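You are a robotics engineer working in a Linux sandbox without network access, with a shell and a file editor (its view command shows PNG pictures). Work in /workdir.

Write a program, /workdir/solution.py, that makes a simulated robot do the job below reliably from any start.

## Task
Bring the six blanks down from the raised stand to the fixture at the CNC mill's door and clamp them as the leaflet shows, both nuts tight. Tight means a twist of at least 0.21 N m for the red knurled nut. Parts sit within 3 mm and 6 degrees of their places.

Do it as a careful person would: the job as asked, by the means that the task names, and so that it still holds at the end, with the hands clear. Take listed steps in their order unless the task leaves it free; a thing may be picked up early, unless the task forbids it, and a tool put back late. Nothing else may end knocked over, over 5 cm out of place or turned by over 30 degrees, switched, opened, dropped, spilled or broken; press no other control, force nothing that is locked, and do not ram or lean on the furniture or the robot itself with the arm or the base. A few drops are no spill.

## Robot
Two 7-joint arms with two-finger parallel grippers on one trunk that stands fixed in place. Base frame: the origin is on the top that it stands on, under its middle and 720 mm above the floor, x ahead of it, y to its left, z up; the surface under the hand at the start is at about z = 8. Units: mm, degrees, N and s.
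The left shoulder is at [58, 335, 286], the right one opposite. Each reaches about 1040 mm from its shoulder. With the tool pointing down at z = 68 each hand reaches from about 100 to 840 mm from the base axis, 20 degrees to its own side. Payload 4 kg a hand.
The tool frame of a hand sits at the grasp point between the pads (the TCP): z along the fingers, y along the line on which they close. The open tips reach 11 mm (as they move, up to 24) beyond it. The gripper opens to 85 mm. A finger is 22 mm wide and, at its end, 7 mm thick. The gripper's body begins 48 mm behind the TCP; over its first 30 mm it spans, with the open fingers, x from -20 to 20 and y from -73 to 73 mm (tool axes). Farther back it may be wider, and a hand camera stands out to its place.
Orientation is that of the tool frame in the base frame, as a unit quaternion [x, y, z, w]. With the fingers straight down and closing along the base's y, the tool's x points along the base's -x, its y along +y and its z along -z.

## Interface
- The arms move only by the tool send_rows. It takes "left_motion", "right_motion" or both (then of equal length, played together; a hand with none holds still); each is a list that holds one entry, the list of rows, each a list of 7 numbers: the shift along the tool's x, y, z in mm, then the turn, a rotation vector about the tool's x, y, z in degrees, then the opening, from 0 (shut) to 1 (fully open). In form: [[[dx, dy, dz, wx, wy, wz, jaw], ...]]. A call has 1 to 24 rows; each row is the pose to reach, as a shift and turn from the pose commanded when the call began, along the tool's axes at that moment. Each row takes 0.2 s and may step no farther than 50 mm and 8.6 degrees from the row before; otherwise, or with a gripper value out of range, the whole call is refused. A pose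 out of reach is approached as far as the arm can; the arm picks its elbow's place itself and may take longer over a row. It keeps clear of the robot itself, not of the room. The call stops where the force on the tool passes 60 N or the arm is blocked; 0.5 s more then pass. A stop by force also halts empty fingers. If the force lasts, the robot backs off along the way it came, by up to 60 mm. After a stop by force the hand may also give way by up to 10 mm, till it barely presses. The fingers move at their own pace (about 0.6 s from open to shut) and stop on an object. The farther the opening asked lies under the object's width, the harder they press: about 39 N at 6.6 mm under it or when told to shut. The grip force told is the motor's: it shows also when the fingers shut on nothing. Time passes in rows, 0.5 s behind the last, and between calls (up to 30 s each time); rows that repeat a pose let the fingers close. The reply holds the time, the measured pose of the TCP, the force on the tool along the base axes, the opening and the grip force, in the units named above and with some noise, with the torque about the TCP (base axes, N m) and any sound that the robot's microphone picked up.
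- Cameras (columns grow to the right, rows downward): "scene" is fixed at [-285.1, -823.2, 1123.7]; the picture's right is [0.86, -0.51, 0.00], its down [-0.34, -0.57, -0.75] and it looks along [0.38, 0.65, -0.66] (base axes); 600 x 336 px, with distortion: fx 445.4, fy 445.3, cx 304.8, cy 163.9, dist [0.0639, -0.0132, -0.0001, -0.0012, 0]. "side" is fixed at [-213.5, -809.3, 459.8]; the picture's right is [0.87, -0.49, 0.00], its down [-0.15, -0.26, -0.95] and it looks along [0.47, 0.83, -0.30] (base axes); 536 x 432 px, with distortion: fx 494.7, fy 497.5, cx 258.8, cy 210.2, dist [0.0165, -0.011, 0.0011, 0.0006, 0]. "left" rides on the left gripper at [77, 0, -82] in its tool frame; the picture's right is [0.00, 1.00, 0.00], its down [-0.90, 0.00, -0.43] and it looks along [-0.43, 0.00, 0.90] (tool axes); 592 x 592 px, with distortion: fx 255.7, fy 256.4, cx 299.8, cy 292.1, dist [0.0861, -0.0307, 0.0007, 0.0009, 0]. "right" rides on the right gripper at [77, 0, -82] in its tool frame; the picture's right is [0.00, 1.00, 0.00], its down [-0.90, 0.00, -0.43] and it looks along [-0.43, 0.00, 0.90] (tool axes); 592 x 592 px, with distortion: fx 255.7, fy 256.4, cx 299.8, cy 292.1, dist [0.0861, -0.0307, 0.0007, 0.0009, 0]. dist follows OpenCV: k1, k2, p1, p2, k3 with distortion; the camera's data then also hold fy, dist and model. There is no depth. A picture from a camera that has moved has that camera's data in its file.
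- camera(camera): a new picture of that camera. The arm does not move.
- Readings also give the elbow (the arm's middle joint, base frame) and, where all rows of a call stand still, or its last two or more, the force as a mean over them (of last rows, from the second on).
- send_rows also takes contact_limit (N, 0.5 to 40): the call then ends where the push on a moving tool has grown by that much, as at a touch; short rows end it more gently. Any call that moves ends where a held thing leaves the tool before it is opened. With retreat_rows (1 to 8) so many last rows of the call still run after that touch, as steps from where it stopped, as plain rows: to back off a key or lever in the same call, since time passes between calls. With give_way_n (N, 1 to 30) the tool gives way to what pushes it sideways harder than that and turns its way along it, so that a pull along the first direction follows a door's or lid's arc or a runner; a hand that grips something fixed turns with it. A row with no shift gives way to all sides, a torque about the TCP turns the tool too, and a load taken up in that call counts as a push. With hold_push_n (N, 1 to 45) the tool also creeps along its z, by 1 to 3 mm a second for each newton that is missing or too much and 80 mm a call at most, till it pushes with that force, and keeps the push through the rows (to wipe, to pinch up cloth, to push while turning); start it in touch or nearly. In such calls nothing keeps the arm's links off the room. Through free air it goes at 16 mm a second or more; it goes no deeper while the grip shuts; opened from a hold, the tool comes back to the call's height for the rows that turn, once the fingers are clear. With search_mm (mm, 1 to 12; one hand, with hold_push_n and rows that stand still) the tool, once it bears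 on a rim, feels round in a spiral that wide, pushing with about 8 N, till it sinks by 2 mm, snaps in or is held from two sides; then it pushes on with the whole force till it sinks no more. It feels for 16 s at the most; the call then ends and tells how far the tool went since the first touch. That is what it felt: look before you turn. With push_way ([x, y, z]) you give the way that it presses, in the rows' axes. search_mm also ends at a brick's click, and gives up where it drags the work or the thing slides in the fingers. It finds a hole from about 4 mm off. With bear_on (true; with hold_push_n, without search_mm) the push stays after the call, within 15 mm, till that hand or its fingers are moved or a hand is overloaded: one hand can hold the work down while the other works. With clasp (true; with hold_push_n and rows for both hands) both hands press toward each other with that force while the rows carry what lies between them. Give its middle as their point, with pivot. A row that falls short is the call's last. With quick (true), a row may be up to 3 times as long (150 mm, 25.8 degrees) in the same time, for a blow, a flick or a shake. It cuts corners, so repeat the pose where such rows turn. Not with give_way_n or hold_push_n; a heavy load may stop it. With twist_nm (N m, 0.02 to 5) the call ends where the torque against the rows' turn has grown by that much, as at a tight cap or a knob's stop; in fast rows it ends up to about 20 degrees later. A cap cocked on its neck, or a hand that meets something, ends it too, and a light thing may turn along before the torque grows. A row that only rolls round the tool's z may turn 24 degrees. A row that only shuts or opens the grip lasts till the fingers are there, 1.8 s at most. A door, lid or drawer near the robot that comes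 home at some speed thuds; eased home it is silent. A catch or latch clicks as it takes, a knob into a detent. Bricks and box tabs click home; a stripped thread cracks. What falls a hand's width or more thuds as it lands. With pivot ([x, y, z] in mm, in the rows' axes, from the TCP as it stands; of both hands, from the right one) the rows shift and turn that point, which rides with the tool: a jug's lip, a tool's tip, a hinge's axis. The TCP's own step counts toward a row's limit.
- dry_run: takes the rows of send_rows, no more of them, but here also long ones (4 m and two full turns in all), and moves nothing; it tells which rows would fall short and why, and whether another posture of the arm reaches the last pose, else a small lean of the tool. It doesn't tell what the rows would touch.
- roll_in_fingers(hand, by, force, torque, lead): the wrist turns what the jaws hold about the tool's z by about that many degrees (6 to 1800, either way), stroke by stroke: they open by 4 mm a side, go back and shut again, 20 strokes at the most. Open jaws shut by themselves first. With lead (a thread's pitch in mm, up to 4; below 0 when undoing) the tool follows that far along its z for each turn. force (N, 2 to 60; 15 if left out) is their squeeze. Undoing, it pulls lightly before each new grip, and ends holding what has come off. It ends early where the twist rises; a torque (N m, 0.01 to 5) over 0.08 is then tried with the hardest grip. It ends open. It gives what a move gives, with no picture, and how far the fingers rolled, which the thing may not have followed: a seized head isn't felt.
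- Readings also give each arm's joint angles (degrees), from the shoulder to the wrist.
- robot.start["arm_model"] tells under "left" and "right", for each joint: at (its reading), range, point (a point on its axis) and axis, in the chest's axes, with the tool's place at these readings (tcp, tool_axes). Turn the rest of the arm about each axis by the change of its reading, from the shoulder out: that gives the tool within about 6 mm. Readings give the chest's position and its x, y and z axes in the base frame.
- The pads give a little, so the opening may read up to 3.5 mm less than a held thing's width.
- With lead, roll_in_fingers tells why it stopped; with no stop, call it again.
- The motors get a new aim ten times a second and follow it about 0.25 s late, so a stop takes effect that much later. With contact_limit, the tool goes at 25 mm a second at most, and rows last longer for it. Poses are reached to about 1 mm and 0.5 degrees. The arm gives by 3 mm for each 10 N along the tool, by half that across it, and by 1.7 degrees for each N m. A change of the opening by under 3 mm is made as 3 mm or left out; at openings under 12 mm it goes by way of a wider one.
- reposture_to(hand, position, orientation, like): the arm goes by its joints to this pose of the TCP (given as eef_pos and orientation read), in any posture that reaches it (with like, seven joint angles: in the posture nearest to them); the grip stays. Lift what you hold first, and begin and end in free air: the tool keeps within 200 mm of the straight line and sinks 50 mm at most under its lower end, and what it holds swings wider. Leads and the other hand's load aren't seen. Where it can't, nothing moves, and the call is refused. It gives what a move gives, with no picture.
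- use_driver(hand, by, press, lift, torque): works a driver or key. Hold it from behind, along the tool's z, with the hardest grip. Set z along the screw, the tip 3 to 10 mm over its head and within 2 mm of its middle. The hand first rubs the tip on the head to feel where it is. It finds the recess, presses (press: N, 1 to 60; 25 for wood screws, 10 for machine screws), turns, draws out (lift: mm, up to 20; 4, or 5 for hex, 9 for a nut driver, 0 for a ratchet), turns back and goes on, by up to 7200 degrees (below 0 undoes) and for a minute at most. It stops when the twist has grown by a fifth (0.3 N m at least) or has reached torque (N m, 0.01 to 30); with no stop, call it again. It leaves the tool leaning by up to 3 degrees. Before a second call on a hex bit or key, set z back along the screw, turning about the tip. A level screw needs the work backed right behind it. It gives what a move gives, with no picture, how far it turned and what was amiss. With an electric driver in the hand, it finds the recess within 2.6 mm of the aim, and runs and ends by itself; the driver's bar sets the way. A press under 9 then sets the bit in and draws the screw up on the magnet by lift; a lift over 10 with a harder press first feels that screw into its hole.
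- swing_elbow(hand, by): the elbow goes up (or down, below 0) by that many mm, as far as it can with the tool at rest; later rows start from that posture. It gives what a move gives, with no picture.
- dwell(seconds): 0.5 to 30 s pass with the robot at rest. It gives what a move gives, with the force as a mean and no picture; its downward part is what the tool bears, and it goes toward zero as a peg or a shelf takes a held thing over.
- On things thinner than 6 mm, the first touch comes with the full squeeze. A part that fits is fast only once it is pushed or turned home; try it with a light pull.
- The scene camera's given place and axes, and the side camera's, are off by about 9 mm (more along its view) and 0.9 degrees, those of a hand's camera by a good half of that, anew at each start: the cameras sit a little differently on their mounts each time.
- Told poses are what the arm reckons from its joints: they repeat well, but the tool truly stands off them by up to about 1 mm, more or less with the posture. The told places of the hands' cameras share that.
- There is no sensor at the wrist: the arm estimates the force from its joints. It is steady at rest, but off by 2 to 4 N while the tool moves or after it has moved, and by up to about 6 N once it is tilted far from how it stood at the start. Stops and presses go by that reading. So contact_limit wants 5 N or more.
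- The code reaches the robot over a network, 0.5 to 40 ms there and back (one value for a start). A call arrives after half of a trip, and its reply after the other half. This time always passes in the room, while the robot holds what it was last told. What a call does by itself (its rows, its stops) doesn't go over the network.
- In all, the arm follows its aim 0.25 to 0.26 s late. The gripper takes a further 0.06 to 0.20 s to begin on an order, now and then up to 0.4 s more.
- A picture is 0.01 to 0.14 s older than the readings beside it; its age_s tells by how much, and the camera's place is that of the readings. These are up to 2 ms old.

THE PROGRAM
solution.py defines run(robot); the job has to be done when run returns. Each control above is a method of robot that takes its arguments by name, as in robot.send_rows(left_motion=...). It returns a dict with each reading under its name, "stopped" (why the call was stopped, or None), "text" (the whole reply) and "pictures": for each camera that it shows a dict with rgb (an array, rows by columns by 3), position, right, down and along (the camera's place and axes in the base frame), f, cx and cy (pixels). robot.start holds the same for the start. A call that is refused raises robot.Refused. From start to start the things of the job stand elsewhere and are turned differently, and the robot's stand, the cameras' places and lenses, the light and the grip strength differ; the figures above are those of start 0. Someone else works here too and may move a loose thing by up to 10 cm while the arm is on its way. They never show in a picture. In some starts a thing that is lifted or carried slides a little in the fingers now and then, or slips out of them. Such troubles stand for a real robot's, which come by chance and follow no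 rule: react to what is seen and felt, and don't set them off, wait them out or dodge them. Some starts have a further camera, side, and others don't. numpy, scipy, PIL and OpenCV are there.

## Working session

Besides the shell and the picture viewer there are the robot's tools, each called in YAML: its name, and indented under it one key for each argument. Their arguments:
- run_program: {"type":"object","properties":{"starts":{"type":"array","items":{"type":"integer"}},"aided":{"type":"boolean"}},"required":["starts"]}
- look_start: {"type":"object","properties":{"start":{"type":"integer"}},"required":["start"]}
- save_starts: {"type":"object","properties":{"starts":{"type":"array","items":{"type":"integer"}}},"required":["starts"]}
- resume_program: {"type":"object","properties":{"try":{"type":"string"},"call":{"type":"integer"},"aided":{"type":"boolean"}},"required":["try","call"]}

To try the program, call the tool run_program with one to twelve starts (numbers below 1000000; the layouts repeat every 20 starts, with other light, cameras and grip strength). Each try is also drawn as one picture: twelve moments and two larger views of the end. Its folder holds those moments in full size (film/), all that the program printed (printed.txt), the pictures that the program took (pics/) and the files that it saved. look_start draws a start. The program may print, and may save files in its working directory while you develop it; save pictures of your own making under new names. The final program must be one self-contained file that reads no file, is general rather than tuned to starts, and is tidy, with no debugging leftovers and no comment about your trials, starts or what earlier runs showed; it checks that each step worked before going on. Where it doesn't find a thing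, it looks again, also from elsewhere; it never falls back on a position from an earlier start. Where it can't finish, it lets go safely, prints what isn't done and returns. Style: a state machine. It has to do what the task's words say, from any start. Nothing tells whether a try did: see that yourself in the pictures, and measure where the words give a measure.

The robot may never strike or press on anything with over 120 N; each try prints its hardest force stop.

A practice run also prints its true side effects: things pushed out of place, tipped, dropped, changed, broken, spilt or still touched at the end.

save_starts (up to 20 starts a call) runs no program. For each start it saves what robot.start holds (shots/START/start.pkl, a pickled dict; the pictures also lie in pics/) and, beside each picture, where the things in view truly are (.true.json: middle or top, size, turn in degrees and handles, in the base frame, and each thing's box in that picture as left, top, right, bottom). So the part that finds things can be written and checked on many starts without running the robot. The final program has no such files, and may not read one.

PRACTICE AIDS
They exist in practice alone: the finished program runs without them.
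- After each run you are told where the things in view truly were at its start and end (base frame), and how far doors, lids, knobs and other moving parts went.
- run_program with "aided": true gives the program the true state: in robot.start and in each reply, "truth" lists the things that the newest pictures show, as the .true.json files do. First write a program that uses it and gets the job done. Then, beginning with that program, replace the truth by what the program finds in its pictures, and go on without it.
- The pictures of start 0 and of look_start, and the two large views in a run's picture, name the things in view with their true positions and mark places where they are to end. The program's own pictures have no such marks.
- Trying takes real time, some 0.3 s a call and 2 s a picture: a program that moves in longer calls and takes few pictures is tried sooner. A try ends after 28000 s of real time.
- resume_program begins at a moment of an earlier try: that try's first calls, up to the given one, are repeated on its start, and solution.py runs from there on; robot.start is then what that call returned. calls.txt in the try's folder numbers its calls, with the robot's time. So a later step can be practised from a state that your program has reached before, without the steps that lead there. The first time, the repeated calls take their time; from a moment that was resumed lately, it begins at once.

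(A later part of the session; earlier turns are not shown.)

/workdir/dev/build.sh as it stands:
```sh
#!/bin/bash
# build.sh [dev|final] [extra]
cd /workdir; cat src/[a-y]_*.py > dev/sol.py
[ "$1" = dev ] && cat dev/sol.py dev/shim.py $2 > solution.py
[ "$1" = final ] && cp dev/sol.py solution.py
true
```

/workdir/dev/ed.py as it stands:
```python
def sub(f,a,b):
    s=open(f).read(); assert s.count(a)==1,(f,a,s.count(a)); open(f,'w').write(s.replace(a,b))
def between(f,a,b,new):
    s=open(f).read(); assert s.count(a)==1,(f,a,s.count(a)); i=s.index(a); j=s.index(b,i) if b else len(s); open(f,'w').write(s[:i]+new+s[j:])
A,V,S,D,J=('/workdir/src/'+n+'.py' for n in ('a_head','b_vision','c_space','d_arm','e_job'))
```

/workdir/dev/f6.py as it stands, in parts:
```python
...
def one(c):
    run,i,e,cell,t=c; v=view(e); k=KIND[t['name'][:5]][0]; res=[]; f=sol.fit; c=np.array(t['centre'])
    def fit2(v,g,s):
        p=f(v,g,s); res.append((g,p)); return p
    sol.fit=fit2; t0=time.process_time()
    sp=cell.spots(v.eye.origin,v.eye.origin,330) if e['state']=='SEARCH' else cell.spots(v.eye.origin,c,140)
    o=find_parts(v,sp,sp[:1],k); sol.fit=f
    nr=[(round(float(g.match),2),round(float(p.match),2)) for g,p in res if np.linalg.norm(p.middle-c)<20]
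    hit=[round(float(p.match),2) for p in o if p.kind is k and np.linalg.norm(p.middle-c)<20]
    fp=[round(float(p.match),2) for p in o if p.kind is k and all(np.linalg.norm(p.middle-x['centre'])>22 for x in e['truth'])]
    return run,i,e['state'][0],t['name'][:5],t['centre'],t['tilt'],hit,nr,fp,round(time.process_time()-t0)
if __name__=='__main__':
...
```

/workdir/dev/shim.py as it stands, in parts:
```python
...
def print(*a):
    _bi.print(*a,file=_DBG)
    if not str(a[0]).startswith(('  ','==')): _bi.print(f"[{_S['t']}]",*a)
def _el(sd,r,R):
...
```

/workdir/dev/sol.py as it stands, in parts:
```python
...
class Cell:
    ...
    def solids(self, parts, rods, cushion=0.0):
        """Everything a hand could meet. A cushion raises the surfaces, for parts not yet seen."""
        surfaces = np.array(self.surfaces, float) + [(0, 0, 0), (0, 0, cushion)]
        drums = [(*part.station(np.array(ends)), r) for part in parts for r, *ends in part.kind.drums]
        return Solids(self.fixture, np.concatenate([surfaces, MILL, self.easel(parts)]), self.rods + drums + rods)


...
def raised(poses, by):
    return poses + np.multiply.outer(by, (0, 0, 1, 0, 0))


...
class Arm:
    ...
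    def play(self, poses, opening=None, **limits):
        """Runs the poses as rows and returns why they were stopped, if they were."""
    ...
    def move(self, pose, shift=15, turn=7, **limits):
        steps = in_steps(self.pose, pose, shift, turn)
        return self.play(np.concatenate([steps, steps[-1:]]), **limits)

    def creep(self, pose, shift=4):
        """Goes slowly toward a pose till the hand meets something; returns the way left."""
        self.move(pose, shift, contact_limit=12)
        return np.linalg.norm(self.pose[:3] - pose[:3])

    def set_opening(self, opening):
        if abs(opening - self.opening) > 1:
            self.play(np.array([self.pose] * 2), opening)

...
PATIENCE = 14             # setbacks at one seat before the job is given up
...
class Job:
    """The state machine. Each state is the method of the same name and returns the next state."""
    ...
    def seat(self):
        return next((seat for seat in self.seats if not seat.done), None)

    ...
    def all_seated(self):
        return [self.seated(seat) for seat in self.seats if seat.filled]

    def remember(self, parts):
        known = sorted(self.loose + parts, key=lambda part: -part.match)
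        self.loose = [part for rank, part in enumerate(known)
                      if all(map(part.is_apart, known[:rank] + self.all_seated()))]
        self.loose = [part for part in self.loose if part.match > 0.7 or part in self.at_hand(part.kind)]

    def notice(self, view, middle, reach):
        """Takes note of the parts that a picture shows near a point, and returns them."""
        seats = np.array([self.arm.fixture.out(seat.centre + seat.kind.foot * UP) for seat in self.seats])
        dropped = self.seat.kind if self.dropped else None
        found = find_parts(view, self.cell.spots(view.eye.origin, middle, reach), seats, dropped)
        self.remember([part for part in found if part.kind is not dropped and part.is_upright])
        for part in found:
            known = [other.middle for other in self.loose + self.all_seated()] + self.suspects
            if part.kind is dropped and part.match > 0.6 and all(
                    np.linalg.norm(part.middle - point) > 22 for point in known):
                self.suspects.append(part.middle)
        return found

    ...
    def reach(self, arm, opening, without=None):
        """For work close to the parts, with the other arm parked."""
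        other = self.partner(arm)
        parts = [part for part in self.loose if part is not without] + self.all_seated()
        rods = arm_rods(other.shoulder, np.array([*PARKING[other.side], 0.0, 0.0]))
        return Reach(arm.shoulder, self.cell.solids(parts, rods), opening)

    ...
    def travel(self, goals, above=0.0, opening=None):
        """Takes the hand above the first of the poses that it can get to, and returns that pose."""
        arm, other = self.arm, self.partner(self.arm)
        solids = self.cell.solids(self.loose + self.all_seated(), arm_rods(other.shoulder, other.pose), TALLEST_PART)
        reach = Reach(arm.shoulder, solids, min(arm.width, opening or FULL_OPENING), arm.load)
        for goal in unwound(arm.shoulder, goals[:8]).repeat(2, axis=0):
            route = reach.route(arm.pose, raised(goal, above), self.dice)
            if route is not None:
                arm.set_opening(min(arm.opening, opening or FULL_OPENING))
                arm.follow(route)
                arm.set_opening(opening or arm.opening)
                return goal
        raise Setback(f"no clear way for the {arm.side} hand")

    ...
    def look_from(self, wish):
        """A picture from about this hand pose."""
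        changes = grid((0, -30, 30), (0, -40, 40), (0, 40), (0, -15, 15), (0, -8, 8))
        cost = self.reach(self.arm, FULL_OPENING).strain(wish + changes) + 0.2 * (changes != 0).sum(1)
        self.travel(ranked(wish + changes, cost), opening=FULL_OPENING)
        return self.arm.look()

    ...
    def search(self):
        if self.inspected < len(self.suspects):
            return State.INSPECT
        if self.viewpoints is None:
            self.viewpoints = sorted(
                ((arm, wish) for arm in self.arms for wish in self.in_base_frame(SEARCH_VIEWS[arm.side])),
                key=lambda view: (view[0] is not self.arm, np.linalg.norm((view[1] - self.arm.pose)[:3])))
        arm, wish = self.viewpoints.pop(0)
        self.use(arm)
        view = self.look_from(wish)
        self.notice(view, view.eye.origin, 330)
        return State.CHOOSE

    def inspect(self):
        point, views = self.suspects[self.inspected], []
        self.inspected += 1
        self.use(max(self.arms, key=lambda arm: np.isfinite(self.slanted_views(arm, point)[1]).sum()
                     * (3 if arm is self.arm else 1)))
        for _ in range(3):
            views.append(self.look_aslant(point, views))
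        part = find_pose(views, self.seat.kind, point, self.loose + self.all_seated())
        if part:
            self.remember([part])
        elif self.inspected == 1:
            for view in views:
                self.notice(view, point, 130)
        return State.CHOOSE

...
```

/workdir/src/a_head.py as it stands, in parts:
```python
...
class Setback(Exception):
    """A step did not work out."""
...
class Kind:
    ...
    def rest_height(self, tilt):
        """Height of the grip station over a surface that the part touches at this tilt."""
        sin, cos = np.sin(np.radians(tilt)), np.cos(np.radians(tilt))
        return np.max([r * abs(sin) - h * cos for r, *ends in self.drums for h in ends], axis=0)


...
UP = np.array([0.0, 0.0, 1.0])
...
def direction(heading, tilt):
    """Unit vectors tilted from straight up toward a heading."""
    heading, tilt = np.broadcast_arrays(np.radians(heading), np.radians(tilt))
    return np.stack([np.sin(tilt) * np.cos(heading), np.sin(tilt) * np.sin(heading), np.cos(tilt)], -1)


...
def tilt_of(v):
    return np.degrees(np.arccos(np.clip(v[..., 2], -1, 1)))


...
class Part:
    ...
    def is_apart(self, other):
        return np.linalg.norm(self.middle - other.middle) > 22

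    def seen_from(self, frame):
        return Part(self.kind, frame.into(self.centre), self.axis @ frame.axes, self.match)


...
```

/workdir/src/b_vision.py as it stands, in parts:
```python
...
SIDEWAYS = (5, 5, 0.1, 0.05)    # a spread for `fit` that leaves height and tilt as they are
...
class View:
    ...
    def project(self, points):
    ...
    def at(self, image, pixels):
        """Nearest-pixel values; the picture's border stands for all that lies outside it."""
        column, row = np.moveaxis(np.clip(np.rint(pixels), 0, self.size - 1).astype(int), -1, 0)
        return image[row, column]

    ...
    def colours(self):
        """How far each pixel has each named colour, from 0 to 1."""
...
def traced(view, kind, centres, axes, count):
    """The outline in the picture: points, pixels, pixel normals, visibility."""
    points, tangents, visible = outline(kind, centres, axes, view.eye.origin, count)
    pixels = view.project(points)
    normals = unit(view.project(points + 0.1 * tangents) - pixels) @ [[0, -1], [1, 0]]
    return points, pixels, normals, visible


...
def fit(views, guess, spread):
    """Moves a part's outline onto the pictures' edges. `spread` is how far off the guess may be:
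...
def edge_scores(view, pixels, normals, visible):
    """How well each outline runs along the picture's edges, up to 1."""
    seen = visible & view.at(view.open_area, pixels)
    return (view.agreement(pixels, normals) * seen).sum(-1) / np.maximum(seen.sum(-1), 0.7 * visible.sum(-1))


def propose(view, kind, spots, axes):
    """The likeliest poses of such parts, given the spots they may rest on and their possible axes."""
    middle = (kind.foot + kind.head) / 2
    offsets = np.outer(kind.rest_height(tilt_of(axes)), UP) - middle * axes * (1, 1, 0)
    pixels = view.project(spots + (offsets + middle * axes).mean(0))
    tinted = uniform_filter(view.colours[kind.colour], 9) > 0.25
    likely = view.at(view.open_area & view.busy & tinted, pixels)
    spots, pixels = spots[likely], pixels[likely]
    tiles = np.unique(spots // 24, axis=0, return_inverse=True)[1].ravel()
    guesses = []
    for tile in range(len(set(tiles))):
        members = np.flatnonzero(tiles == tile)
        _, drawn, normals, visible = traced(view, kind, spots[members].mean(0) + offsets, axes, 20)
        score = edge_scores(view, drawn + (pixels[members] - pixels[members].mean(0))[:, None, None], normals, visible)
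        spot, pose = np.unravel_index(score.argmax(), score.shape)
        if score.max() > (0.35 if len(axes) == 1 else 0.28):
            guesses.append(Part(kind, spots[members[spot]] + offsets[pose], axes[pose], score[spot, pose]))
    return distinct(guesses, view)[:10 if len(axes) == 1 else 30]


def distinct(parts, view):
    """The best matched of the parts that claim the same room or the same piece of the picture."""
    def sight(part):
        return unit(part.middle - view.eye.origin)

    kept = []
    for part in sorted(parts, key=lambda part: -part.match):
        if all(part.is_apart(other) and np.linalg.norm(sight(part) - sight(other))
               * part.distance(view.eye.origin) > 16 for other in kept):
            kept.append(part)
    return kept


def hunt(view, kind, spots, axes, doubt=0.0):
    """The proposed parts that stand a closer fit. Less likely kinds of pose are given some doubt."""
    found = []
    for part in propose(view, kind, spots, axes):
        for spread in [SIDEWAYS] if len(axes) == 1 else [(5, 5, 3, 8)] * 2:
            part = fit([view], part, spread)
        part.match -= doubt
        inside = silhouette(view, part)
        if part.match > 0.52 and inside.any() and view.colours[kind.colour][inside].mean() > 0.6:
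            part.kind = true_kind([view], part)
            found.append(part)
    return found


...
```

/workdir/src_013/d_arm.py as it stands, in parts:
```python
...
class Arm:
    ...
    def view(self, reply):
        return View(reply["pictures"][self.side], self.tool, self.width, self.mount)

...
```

```bash
cd /workdir/dev && python3 - <<'EOF'
from ed import *
between(V,"def propose(","def distinct(",'''def propose(view, kind, spots, axes):
    """Guesses at such parts, given the spots they may rest on and their possible axes: for each
    likely place a few rival poses."""
    middle = (kind.foot + kind.head) / 2
    offsets = np.outer(kind.rest_height(tilt_of(axes)), UP) - middle * axes * (1, 1, 0)
    pixels = view.project(spots + (offsets + middle * axes).mean(0))
    tinted = uniform_filter(view.colours[kind.colour], 9) > 0.25
    likely = view.at(view.open_area & view.busy & tinted, pixels)
    spots, pixels = spots[likely], pixels[likely]
    tiles = np.unique(spots // 24, axis=0, return_inverse=True)[1].ravel()
    least, most = (0.35, 10) if len(axes) == 1 else (0.28, 25)
    guesses = {}
    for tile in set(tiles):
        places, shifts = spots[tiles == tile], pixels[tiles == tile, None, None]
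        _, drawn, normals, visible = traced(view, kind, places.mean(0) + offsets, axes, 20)
        scores = edge_scores(view, drawn + shifts - shifts.mean(0), normals, visible).T
        if scores.max() > least:
            rivals = [Part(kind, places[scores[i].argmax()] + offsets[i], axes[i], scores[i].max())
                      for i in np.argsort(-scores.max(1))[:6]]
            guesses[rivals[0]] = rivals
    return [guesses[best] for best in distinct(guesses, view)[:most]]


''')
sub(V,'''    for part in propose(view, kind, spots, axes):
        for spread in [SIDEWAYS] if len(axes) == 1 else [(5, 5, 3, 8)] * 2:
            part = fit([view], part, spread)
''','''    for rivals in propose(view, kind, spots, axes):
        spread = SIDEWAYS if len(axes) == 1 else (5, 5, 3, 8)
        part = max((fit([view], guess, spread) for guess in rivals), key=lambda part: part.match)
''')
sub(V,"drawn + shifts - shifts.mean(0),","drawn + (shifts - shifts.mean(0)),")
sub('f6.py',"hit,nr,fp,","hit,sorted(nr,key=lambda x:-x[1])[:2],fp,")
EOF
cd .. && bash dev/build.sh && cd dev && export OMP_NUM_THREADS=1 OPENBLAS_NUM_THREADS=1; ( (time python3 f6.py) > f6.out 2>&1 & ) ; sleep 570; cat f6.out | head -3
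```

```text
74
```

```bash
cd /workdir/dev; for i in $(seq 55); do grep -q real f6.out && break; sleep 10; done; cut -c1-130 f6.out
```

```text
74
0.5 recall 0.74 fp 2.08
0.55 recall 0.72 fp 0.99
0.6 recall 0.61 fp 0.34
013_start36 15 R steel [263.0, 448.0, 85.0] 104 [] [(0.32, 0.41), (0.25, 0.37)] [] 6
013_start36 24 S steel [251.0, 413.0, 82.0] 12 [0.58] [(0.53, 0.58), (0.54, 0.47)] [0.57, 0.54, 0.53, 0.52] 26
013_start36 26 S steel [251.0, 413.0, 82.0] 12 [0.56] [(0.56, 0.56), (0.33, 0.47)] [0.65, 0.64, 0.61, 0.6, 0.59, 0.55, 0.55, 0.54,
013_start36 27 S steel [260.0, 472.0, 85.0] 104 [] [] [0.77, 0.56, 0.56, 0.55, 0.54, 0.53, 0.52] 27
013_start36 29 S steel [251.0, 413.0, 82.0] 12 [0.58] [(0.62, 0.58), (0.62, 0.57)] [0.72, 0.63, 0.55, 0.53] 32
013_start37 16 R steel [255.0, 420.0, 81.0] 93 [0.57] [(0.29, 0.63), (0.26, 0.57)] [] 9
013_start37 27 S steel [255.0, 420.0, 81.0] 93 [] [] [0.6, 0.6, 0.55, 0.55] 31
013_start37 28 S steel [255.0, 420.0, 81.0] 93 [0.56] [(0.46, 0.56), (0.32, 0.5)] [0.71, 0.62, 0.6, 0.58, 0.53, 0.53] 30
013_start37 30 S steel [255.0, 420.0, 81.0] 93 [] [(0.37, 0.53), (0.4, 0.51)] [0.65, 0.58, 0.57, 0.54] 28
013_start37 36 S steel [154.0, 95.0, 22.0] 53 [] [(0.28, 0.57), (0.37, 0.52)] [0.76, 0.54] 26
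013_start38 26 S brass [379.0, 512.0, 18.0] 104 [0.53] [(0.44, 0.58), (0.47, 0.56)] [] 25
013_start40 15 R steel [248.0, 320.0, 82.0] 13 [0.58] [(0.46, 0.58), (0.54, 0.58)] [] 7
013_start40 25 R brass [198.0, 707.0, 18.0] 104 [0.6] [(0.41, 0.6), (0.5, 0.49)] [] 9
013_start40 26 S brass [198.0, 707.0, 18.0] 104 [] [(0.5, 0.52), (0.36, 0.45)] [] 24
013_start44 16 S steel [258.0, 316.0, 81.0] 93 [] [(0.29, 0.54), (0.29, 0.5)] [0.6, 0.59, 0.58, 0.55] 31
013_start44 35 R steel [258.0, 316.0, 81.0] 93 [] [] [0.53] 5
013_start44 67 R steel [258.0, 316.0, 81.0] 93 [] [(0.34, 0.48), (0.23, 0.46)] [0.54, 0.54, 0.53] 9
013_start47 25 R brass [278.0, 587.0, 114.0] 125 [0.54] [(0.64, 0.54), (0.53, 0.53)] [] 7
016_start26 57 S brass [51.0, 797.0, 18.0] 104 [] [(0.52, 0.52), (0.49, 0.5)] [] 24
016_start28 17 S steel [223.0, 583.0, 118.0] 104 [0.6] [(0.42, 0.63), (0.39, 0.6)] [0.68, 0.61, 0.6, 0.58, 0.57, 0.54] 25
016_start32 11 R steel [196.0, 356.0, 81.0] 93 [] [(0.45, 0.56), (0.43, 0.5)] [0.56] 4
016_start32 14 I steel [196.0, 356.0, 81.0] 93 [] [(0.31, 0.36), (0.26, 0.34)] [] 7
016_start32 15 S steel [196.0, 356.0, 81.0] 93 [] [(0.34, 0.48), (0.37, 0.45)] [0.72, 0.67, 0.54, 0.54] 30
016_start33 39 R steel [213.0, 666.0, 118.0] 104 [] [(0.47, 0.5), (0.32, 0.49)] [] 6
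019_start32 32 I steel [144.0, 574.0, 18.0] 104 [] [(0.3, 0.41), (0.28, 0.4)] [] 7
019_start32 33 S steel [144.0, 574.0, 18.0] 104 [] [(0.23, 0.42), (0.24, 0.37)] [] 22
019_start32 34 S steel [144.0, 574.0, 18.0] 104 [] [(0.36, 0.37)] [0.57, 0.55, 0.55, 0.55, 0.54, 0.53] 25
019_start32 84 S steel [144.0, 574.0, 18.0] 104 [] [(0.31, 0.48), (0.24, 0.41)] [] 22
019_start48 26 S steel [283.0, 632.0, 113.0] 91 [] [] [0.59, 0.58, 0.57, 0.57, 0.57, 0.55, 0.53] 26

real	11m36.091s
user	21m4.837s
sys	1m35.580s
```

```bash
cd /workdir/dev && python3 - <<'EOF'
from ed import *
sub(J,'''        for part in found:
            known = [other.middle for other in self.loose + self.all_seated()] + self.suspects
            if part.kind is dropped and part.match > 0.6 and all(
                    np.linalg.norm(part.middle - point) > 22 for point in known):
                self.suspects.append(part.middle)
''','''        for part in found:
            known = [other.middle for other in self.known_parts()] + self.suspects
            is_new = all(np.linalg.norm(part.middle - point) > 22 for point in known)
            if part.kind is dropped and is_new and part.match > 0.6 - 0.1 * self.setbacks / PATIENCE:
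                self.suspects.append(part.middle)
''')
sub(J,'''    def remember(self, parts):''','''    def known_parts(self):
        return self.loose + self.all_seated()

    def remember(self, parts):''')
sub(J,"[part for part in self.loose if part is not without] + self.all_seated()","[part for part in self.known_parts() if part is not without]")
sub(J,"self.cell.solids(self.loose + self.all_seated(), arm_rods","self.cell.solids(self.known_parts(), arm_rods")
sub(J,"point, self.loose + self.all_seated())","point, self.known_parts())")
sub(J,'''        view = self.look_from(wish)
        self.notice(view, view.eye.origin, 330)''','''        view = self.look_from(wish + self.dice.normal(0, self.setbacks, 5) * (2, 3, 0, 1, 0))
        self.notice(view, view.eye.origin, 330)''')
EOF
cat > x_tip.py <<'EOF'

_H={'rng':None,'plan':set()}
def _grip(self):
    arm, part = self.arm, self.plan.part
    if self.seat.name not in _H['plan']: return _G(self)
    _H['plan'].remove(self.seat.name)
    self.loose = [other for other in self.loose if other.is_apart(part)]
    arm.move(raised(self.pick, 45)); arm.creep(self.pick, shift=5); arm.set_opening(0)
    ld=part.seen_from(arm.tool); n=int(_H['rng'].integers(3,5))
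    poses=raised(self.pick,np.array([14,24,36,48,60,60,60.])); poses[1:,:3]+=direction(_H['rng'].uniform(0,360),90)*_H['rng'].uniform(2,7)
    arm.play(poses,[0]*n+[part.kind.width+8]*(7-n)); arm.set_opening(0); arm.load=ld
    print('DROP',self.seat.name,n)
    raise Setback('test slip')
_G=Job.grip; Job.grip=_grip
def _hook(job,state):
    if _H['rng'] is None:
        st=job.arms[0].robot.start
        _H['rng']=np.random.default_rng(int(st['pictures']['left']['rgb'].sum()))
        _H['plan']={s.name for s in job.seats[:6]}
        for s in job.seats[6:]: s.done=True
EOF
sed -i "s/if not str(a\[0\]).startswith(('  ','==')):/if not str(a[0]).startswith(('  ','==','DROP','GRIP: test')):/" shim.py
cd .. && bash dev/build.sh dev dev/x_tip.py && cd dev && python3 smoke.py 3 | tail -3
```

```text
[309.2] The fixture is loaded and both nuts are tight.
```

run_program:
  starts: [20,21,25,27,29,33,34,37]
  aided: true

```text
start 20: the program ran to its end; ended at 1615 s after 399 calls; force stops 0; side effects: none; picture: runs/020_start20/film.png
truly, at the start (base frame, mm): steel flange blank middle [204.0, 593.0, 111.0], turned -90.0 degrees; steel flange blank middle [204.0, 457.0, 111.0], turned -90.0 degrees; steel flange blank middle [276.0, 525.0, 111.0], turned -90.0 degrees; brass flange blank middle [204.0, 525.0, 111.0], turned -90.0 degrees; brass flange blank middle [276.0, 593.0, 111.0], turned -90.0 degrees; brass flange blank middle [276.0, 457.0, 111.0], turned -90.0 degrees; bell clamp middle [152.0, 88.0, 20.0], turned 106.0 degrees; bell clamp middle [287.0, 87.0, 20.0], turned 70.0 degrees; red knurled nut middle [65.0, 89.0, 10.0], turned 26.0 degrees; red knurled nut middle [299.0, -152.0, 10.0], turned 24.0 degrees; bench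 mill door middle [408.0, 548.0, 229.0], slid to 305.0 (shut 0.0, open 305.0)
truly, at the end (base frame, mm): steel flange blank middle [195.0, 348.0, 78.0], turned -100.0 degrees; steel flange blank middle [249.0, 316.0, 78.0], turned -123.0 degrees; steel flange blank middle [194.0, 285.0, 78.0], turned -125.0 degrees; brass flange blank middle [195.0, 153.0, 78.0], turned -10.0 degrees; brass flange blank middle [280.0, 647.0, 20.0], turned 38.0 degrees; brass flange blank middle [249.0, 184.0, 78.0], turned -143.0 degrees; bell clamp middle [152.0, 88.0, 20.0], turned 106.0 degrees; bell clamp middle [287.0, 87.0, 20.0], turned 70.0 degrees; red knurled nut middle [65.0, 89.0, 10.0], turned 26.0 degrees; red knurled nut middle [299.0, -152.0, 10.0], turned 24.0 degrees; leaflet middle [474.0, -285.0, 133.0], turned -102.0 degrees
truly, parts that move: bench mill door slides from 0 (shut) to 305 (open) mm: 305 at the start, 305 to 305 on the way, 305 at the end
[640.3] CHOOSE: no brass blank is in sight and in reach
[1088.0] CHOOSE: no brass blank is in sight and in reach
[1571.8] CHOOSE: no brass blank is in sight and in reach
[1615.4] Not done: brass blank 3.

start 21: the program ran to its end; ended at 557 s after 285 calls; force stops 0; side effects: none; picture: runs/020_start21/film.png
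truly, at the start (base frame, mm): steel flange blank middle [204.0, 693.0, 111.0], turned -90.0 degrees; steel flange blank middle [204.0, 557.0, 111.0], turned -90.0 degrees; steel flange blank middle [276.0, 625.0, 111.0], turned -90.0 degrees; brass flange blank middle [204.0, 625.0, 111.0], turned -90.0 degrees; brass flange blank middle [276.0, 693.0, 111.0], turned -90.0 degrees; brass flange blank middle [276.0, 557.0, 111.0], turned -90.0 degrees; bell clamp middle [306.0, 57.0, 20.0], turned -70.0 degrees; bell clamp middle [194.0, 14.0, 20.0], turned -162.0 degrees; red knurled nut middle [179.0, 192.0, 10.0], turned 8.0 degrees; red knurled nut middle [-7.0, 114.0, 10.0], turned 98.0 degrees; leaflet middle [478.0, -174.0, 133.0], turned -98.0 degrees; bench mill door middle [408.0, 648.0, 229.0], slid to 305.0 (shut 0.0, open 305.0)
truly, at the end (base frame, mm): steel flange blank middle [195.0, 384.0, 78.0], turned 165.0 degrees; steel flange blank middle [249.0, 417.0, 78.0], turned -95.0 degrees; steel flange blank middle [195.0, 448.0, 78.0], turned -156.0 degrees; brass flange blank middle [195.0, 316.0, 78.0], turned -77.0 degrees; brass flange blank middle [195.0, 253.0, 78.0], turned -87.0 degrees; brass flange blank middle [249.0, 284.0, 78.0], turned -154.0 degrees; bell clamp middle [306.0, 57.0, 20.0], turned -70.0 degrees; bell clamp middle [194.0, 14.0, 20.0], turned -162.0 degrees; red knurled nut middle [179.0, 192.0, 10.0], turned 8.0 degrees; red knurled nut middle [-7.0, 114.0, 10.0], turned 98.0 degrees; leaflet middle [478.0, -174.0, 133.0], turned -98.0 degrees
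truly, parts that move: bench mill door slides from 0 (shut) to 305 (open) mm: 305 at the start, 305 to 305 on the way, 305 at the end
[557.4] The fixture is loaded and both nuts are tight.

start 25: the program ran to its end; ended at 2506 s after 762 calls; force stops 0; side effects: none; picture: runs/020_start25/film.png
truly, at the start (base frame, mm): steel flange blank middle [204.0, 643.0, 111.0], turned -90.0 degrees; steel flange blank middle [204.0, 507.0, 111.0], turned -90.0 degrees; steel flange blank middle [276.0, 575.0, 111.0], turned -90.0 degrees; brass flange blank middle [204.0, 575.0, 111.0], turned -90.0 degrees; brass flange blank middle [276.0, 643.0, 111.0], turned -90.0 degrees; brass flange blank middle [276.0, 507.0, 111.0], turned -90.0 degrees; bell clamp middle [361.0, 107.0, 20.0], turned 173.0 degrees; bell clamp middle [200.0, -41.0, 20.0], turned 174.0 degrees; red knurled nut middle [247.0, 79.0, 10.0], turned 114.0 degrees; red knurled nut middle [140.0, 92.0, 10.0], turned 52.0 degrees; bench mill door middle [408.0, 598.0, 229.0], slid to 305.0 (shut 0.0, open 305.0)
truly, at the end (base frame, mm): steel flange blank middle [195.0, 335.0, 78.0], turned -91.0 degrees; steel flange blank middle [249.0, 366.0, 78.0], turned -95.0 degrees; steel flange blank middle [357.0, 539.0, 23.0], turned -55.0 degrees; brass flange blank middle [204.0, 575.0, 111.0], turned -90.0 degrees; brass flange blank middle [275.0, 642.0, 111.0], turned -100.0 degrees; brass flange blank middle [276.0, 507.0, 111.0], turned -90.0 degrees; bell clamp middle [361.0, 107.0, 20.0], turned 173.0 degrees; bell clamp middle [200.0, -41.0, 20.0], turned 174.0 degrees; red knurled nut middle [247.0, 79.0, 10.0], turned 114.0 degrees; red knurled nut middle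 [140.0, 92.0, 10.0], turned 52.0 degrees; leaflet middle [532.0, -234.0, 133.0], turned -103.0 degrees
truly, parts that move: bench mill door slides from 0 (shut) to 305 (open) mm: 305 at the start, 305 to 305 on the way, 305 at the end
[318.9] CHOOSE: no steel blank is in sight and in reach
[1200.9] CHOOSE: no steel blank is in sight and in reach
[2489.6] CHOOSE: no steel blank is in sight and in reach
[2505.9] Not done: steel blank 3; brass blank 1; brass blank 2; brass blank 3.

start 27: the program ran to its end; ended at 588 s after 303 calls; force stops 0; side effects: none; picture: runs/020_start27/film.png
truly, at the start (base frame, mm): steel flange blank middle [204.0, 643.0, 111.0], turned -90.0 degrees; steel flange blank middle [204.0, 507.0, 111.0], turned -90.0 degrees; steel flange blank middle [276.0, 575.0, 111.0], turned -90.0 degrees; brass flange blank middle [204.0, 575.0, 111.0], turned -90.0 degrees; brass flange blank middle [276.0, 643.0, 111.0], turned -90.0 degrees; brass flange blank middle [276.0, 507.0, 111.0], turned -90.0 degrees; bell clamp middle [364.0, 93.0, 20.0], turned -86.0 degrees; bell clamp middle [266.0, 11.0, 20.0], turned 17.0 degrees; red knurled nut middle [205.0, 143.0, 10.0], turned 46.0 degrees; red knurled nut middle [92.0, 92.0, 10.0], turned -177.0 degrees; bench mill door middle [409.0, 598.0, 229.0], slid to 305.0 (shut 0.0, open 305.0)
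truly, at the end (base frame, mm): steel flange blank middle [195.0, 335.0, 78.0], turned -90.0 degrees; steel flange blank middle [195.0, 398.0, 78.0], turned -149.0 degrees; steel flange blank middle [249.0, 366.0, 78.0], turned -121.0 degrees; brass flange blank middle [249.0, 234.0, 78.0], turned -114.0 degrees; brass flange blank middle [195.0, 203.0, 78.0], turned -106.0 degrees; brass flange blank middle [195.0, 265.0, 78.0], turned 177.0 degrees; bell clamp middle [364.0, 93.0, 20.0], turned -86.0 degrees; bell clamp middle [266.0, 11.0, 20.0], turned 17.0 degrees; red knurled nut middle [205.0, 143.0, 10.0], turned 46.0 degrees; red knurled nut middle [92.0, 92.0, 10.0], turned -177.0 degrees; leaflet middle [474.0, -235.0, 133.0], turned -101.0 degrees
truly, parts that move: bench mill door slides from 0 (shut) to 305 (open) mm: 305 at the start, 305 to 305 on the way, 305 at the end
[588.4] The fixture is loaded and both nuts are tight.

start 29: the program ran to its end; ended at 3358 s after 1094 calls; force stops 0; side effects: none; picture: runs/020_start29/film.png
truly, at the start (base frame, mm): steel flange blank middle [204.0, 693.0, 111.0], turned -90.0 degrees; steel flange blank middle [204.0, 557.0, 111.0], turned -90.0 degrees; steel flange blank middle [276.0, 625.0, 111.0], turned -90.0 degrees; brass flange blank middle [204.0, 625.0, 111.0], turned -90.0 degrees; brass flange blank middle [276.0, 693.0, 111.0], turned -90.0 degrees; brass flange blank middle [276.0, 557.0, 111.0], turned -90.0 degrees; bell clamp middle [169.0, 29.0, 20.0], turned -5.0 degrees; bell clamp middle [379.0, 8.0, 20.0], turned 58.0 degrees; red knurled nut middle [164.0, 161.0, 10.0], turned -139.0 degrees; red knurled nut middle [24.0, 83.0, 10.0],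 turned -100.0 degrees; bench mill door middle [409.0, 648.0, 229.0], slid to 305.0 (shut 0.0, open 305.0)
truly, at the end (base frame, mm): steel flange blank middle [195.0, 385.0, 78.0], turned -85.0 degrees; steel flange blank middle [249.0, 416.0, 78.0], turned -155.0 degrees; steel flange blank middle [220.0, 100.0, 18.0], turned 116.0 degrees; brass flange blank middle [203.0, 625.0, 111.0], turned -91.0 degrees; brass flange blank middle [249.0, 672.0, 118.0], turned -27.0 degrees; brass flange blank middle [276.0, 557.0, 111.0], turned -90.0 degrees; bell clamp middle [173.0, 25.0, 20.0], turned -3.0 degrees; bell clamp middle [379.0, 8.0, 20.0], turned 58.0 degrees; red knurled nut middle [164.0, 161.0, 10.0], turned -139.0 degrees; red knurled nut middle [24.0, 83.0, 10.0], turned -100.0 degrees; leaflet middle [563.0, -184.0, 133.0], turned -100.0 degrees
truly, parts that move: bench mill door slides from 0 (shut) to 305 (open) mm: 305 at the start, 305 to 305 on the way, 305 at the end
[416.0] CHOOSE: no steel blank is in sight and in reach
[2060.5] CHOOSE: no steel blank is in sight and in reach
[3339.5] CHOOSE: no steel blank is in sight and in reach
[3358.5] Not done: steel blank 3; brass blank 1; brass blank 2; brass blank 3.

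start 33: the program ran to its end; ended at 2657 s after 890 calls; force stops 0; side effects: none; picture: runs/020_start33/film.png
truly, at the start (base frame, mm): steel flange blank middle [204.0, 693.0, 111.0], turned -90.0 degrees; steel flange blank middle [204.0, 557.0, 111.0], turned -90.0 degrees; steel flange blank middle [276.0, 625.0, 111.0], turned -90.0 degrees; brass flange blank middle [204.0, 625.0, 111.0], turned -90.0 degrees; brass flange blank middle [276.0, 693.0, 111.0], turned -90.0 degrees; brass flange blank middle [276.0, 557.0, 111.0], turned -90.0 degrees; bell clamp middle [331.0, 143.0, 20.0], turned -179.0 degrees; bell clamp middle [163.0, 17.0, 20.0], turned 106.0 degrees; red knurled nut middle [216.0, 162.0, 10.0], turned 6.0 degrees; red knurled nut middle [71.0, 193.0, 10.0], turned -172.0 degrees; bench mill door middle [408.0, 648.0, 229.0], slid to 305.0 (shut 0.0, open 305.0); leaflet middle [520.0, -177.0, 133.0], turned -101.0 degrees
truly, at the end (base frame, mm): steel flange blank middle [195.0, 385.0, 78.0], turned 165.0 degrees; steel flange blank middle [249.0, 417.0, 78.0], turned -85.0 degrees; steel flange blank middle [350.0, 744.0, 18.0], turned 155.0 degrees; brass flange blank middle [204.0, 625.0, 111.0], turned -90.0 degrees; brass flange blank middle [305.0, 756.0, 18.0], turned -167.0 degrees; brass flange blank middle [276.0, 557.0, 111.0], turned -90.0 degrees; bell clamp middle [331.0, 143.0, 20.0], turned -179.0 degrees; bell clamp middle [163.0, 17.0, 20.0], turned 106.0 degrees; red knurled nut middle [216.0, 162.0, 10.0], turned 6.0 degrees; red knurled nut middle [71.0, 193.0, 10.0], turned -172.0 degrees; leaflet middle [520.0, -177.0, 133.0], turned -101.0 degrees
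truly, parts that move: bench mill door slides from 0 (shut) to 305 (open) mm: 305 at the start, 305 to 305 on the way, 305 at the end
[344.8] CHOOSE: no steel blank is in sight and in reach
[1369.0] CHOOSE: no steel blank is in sight and in reach
[2642.3] CHOOSE: no steel blank is in sight and in reach
[2657.5] Not done: steel blank 3; brass blank 1; brass blank 2; brass blank 3.

start 34: the program ran to its end; ended at 2305 s after 747 calls; force stops 0; side effects: none; picture: runs/020_start34/film.png
truly, at the start (base frame, mm): steel flange blank middle [204.0, 693.0, 111.0], turned -90.0 degrees; steel flange blank middle [204.0, 557.0, 111.0], turned -90.0 degrees; steel flange blank middle [276.0, 625.0, 111.0], turned -90.0 degrees; brass flange blank middle [204.0, 625.0, 111.0], turned -90.0 degrees; brass flange blank middle [276.0, 693.0, 111.0], turned -90.0 degrees; brass flange blank middle [276.0, 557.0, 111.0], turned -90.0 degrees; bell clamp middle [253.0, 166.0, 20.0], turned -11.0 degrees; bell clamp middle [319.0, 54.0, 20.0], turned 93.0 degrees; red knurled nut middle [171.0, 195.0, 10.0], turned 173.0 degrees; red knurled nut middle [340.0, 194.0, 10.0], turned 36.0 degrees; bench mill door middle [408.0, 648.0, 229.0], slid to 305.0 (shut 0.0, open 305.0)
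truly, at the end (base frame, mm): steel flange blank middle [195.0, 385.0, 78.0], turned 165.0 degrees; steel flange blank middle [249.0, 417.0, 78.0], turned 65.0 degrees; steel flange blank middle [253.0, 581.0, 118.0], turned -3.0 degrees; brass flange blank middle [204.0, 625.0, 111.0], turned -90.0 degrees; brass flange blank middle [276.0, 693.0, 111.0], turned -90.0 degrees; brass flange blank middle [276.0, 557.0, 111.0], turned -90.0 degrees; bell clamp middle [253.0, 166.0, 20.0], turned -11.0 degrees; bell clamp middle [319.0, 54.0, 20.0], turned 93.0 degrees; red knurled nut middle [171.0, 195.0, 10.0], turned 173.0 degrees; red knurled nut middle [340.0, 194.0, 10.0], turned 36.0 degrees; leaflet middle [532.0, -182.0, 133.0], turned -103.0 degrees
truly, parts that move: bench mill door slides from 0 (shut) to 305 (open) mm: 305 at the start, 305 to 305 on the way, 305 at the end
[309.9] CHOOSE: no steel blank is in sight and in reach
[1271.6] CHOOSE: no steel blank is in sight and in reach
[2288.3] CHOOSE: no steel blank is in sight and in reach
[2304.8] Not done: steel blank 3; brass blank 1; brass blank 2; brass blank 3.

start 37: the program ran to its end; ended at 2208 s after 698 calls; force stops 0; side effects: none; picture: runs/020_start37/film.png
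truly, at the start (base frame, mm): steel flange blank middle [204.0, 693.0, 111.0], turned -90.0 degrees; steel flange blank middle [204.0, 557.0, 111.0], turned -90.0 degrees; steel flange blank middle [276.0, 625.0, 111.0], turned -90.0 degrees; brass flange blank middle [204.0, 625.0, 111.0], turned -90.0 degrees; brass flange blank middle [276.0, 693.0, 111.0], turned -90.0 degrees; brass flange blank middle [276.0, 557.0, 111.0], turned -90.0 degrees; bell clamp middle [287.0, 167.0, 20.0], turned 126.0 degrees; bell clamp middle [255.0, 39.0, 20.0], turned -137.0 degrees; red knurled nut middle [3.0, 124.0, 10.0], turned 98.0 degrees; red knurled nut middle [221.0, 194.0, 10.0], turned -111.0 degrees; bench mill door middle [409.0, 648.0, 229.0], slid to 305.0 (shut 0.0, open 305.0); leaflet middle [498.0, -169.0, 133.0], turned -97.0 degrees
truly, at the end (base frame, mm): steel flange blank middle [195.0, 385.0, 78.0], turned 164.0 degrees; steel flange blank middle [249.0, 416.0, 78.0], turned -92.0 degrees; steel flange blank middle [367.0, 641.0, 23.0], turned -117.0 degrees; brass flange blank middle [204.0, 626.0, 111.0], turned -94.0 degrees; brass flange blank middle [276.0, 693.0, 111.0], turned -90.0 degrees; brass flange blank middle [276.0, 557.0, 111.0], turned -90.0 degrees; bell clamp middle [287.0, 167.0, 20.0], turned 126.0 degrees; bell clamp middle [255.0, 39.0, 20.0], turned -137.0 degrees; red knurled nut middle [3.0, 124.0, 10.0], turned 98.0 degrees; red knurled nut middle [221.0, 194.0, 10.0], turned -111.0 degrees; leaflet middle [498.0, -169.0, 133.0], turned -97.0 degrees
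truly, parts that move: bench mill door slides from 0 (shut) to 305 (open) mm: 305 at the start, 305 to 305 on the way, 305 at the end
[302.9] CHOOSE: no steel blank is in sight and in reach
[1191.6] CHOOSE: no steel blank is in sight and in reach
[2187.9] CHOOSE: no steel blank is in sight and in reach
[2207.7] Not done: steel blank 3; brass blank 1; brass blank 2; brass blank 3.
```

```bash
cd /workdir && ls && wc -l src/* && cat dev/build.sh
```

```text
debug.txt
dev
pics
runs
shots
solution.py
src
src_009
src_010
src_013
src_016
start0
v
  191 src/a_head.py
  462 src/b_vision.py
  257 src/c_space.py
  120 src/d_arm.py
  611 src/e_job.py
 1641 total
#!/bin/bash
# build.sh [dev|final] [extra]
cd /workdir; cat src/[a-y]_*.py > dev/sol.py
[ "$1" = dev ] && cat dev/sol.py dev/shim.py $2 > solution.py
[ "$1" = final ] && cp dev/sol.py solution.py
true
```

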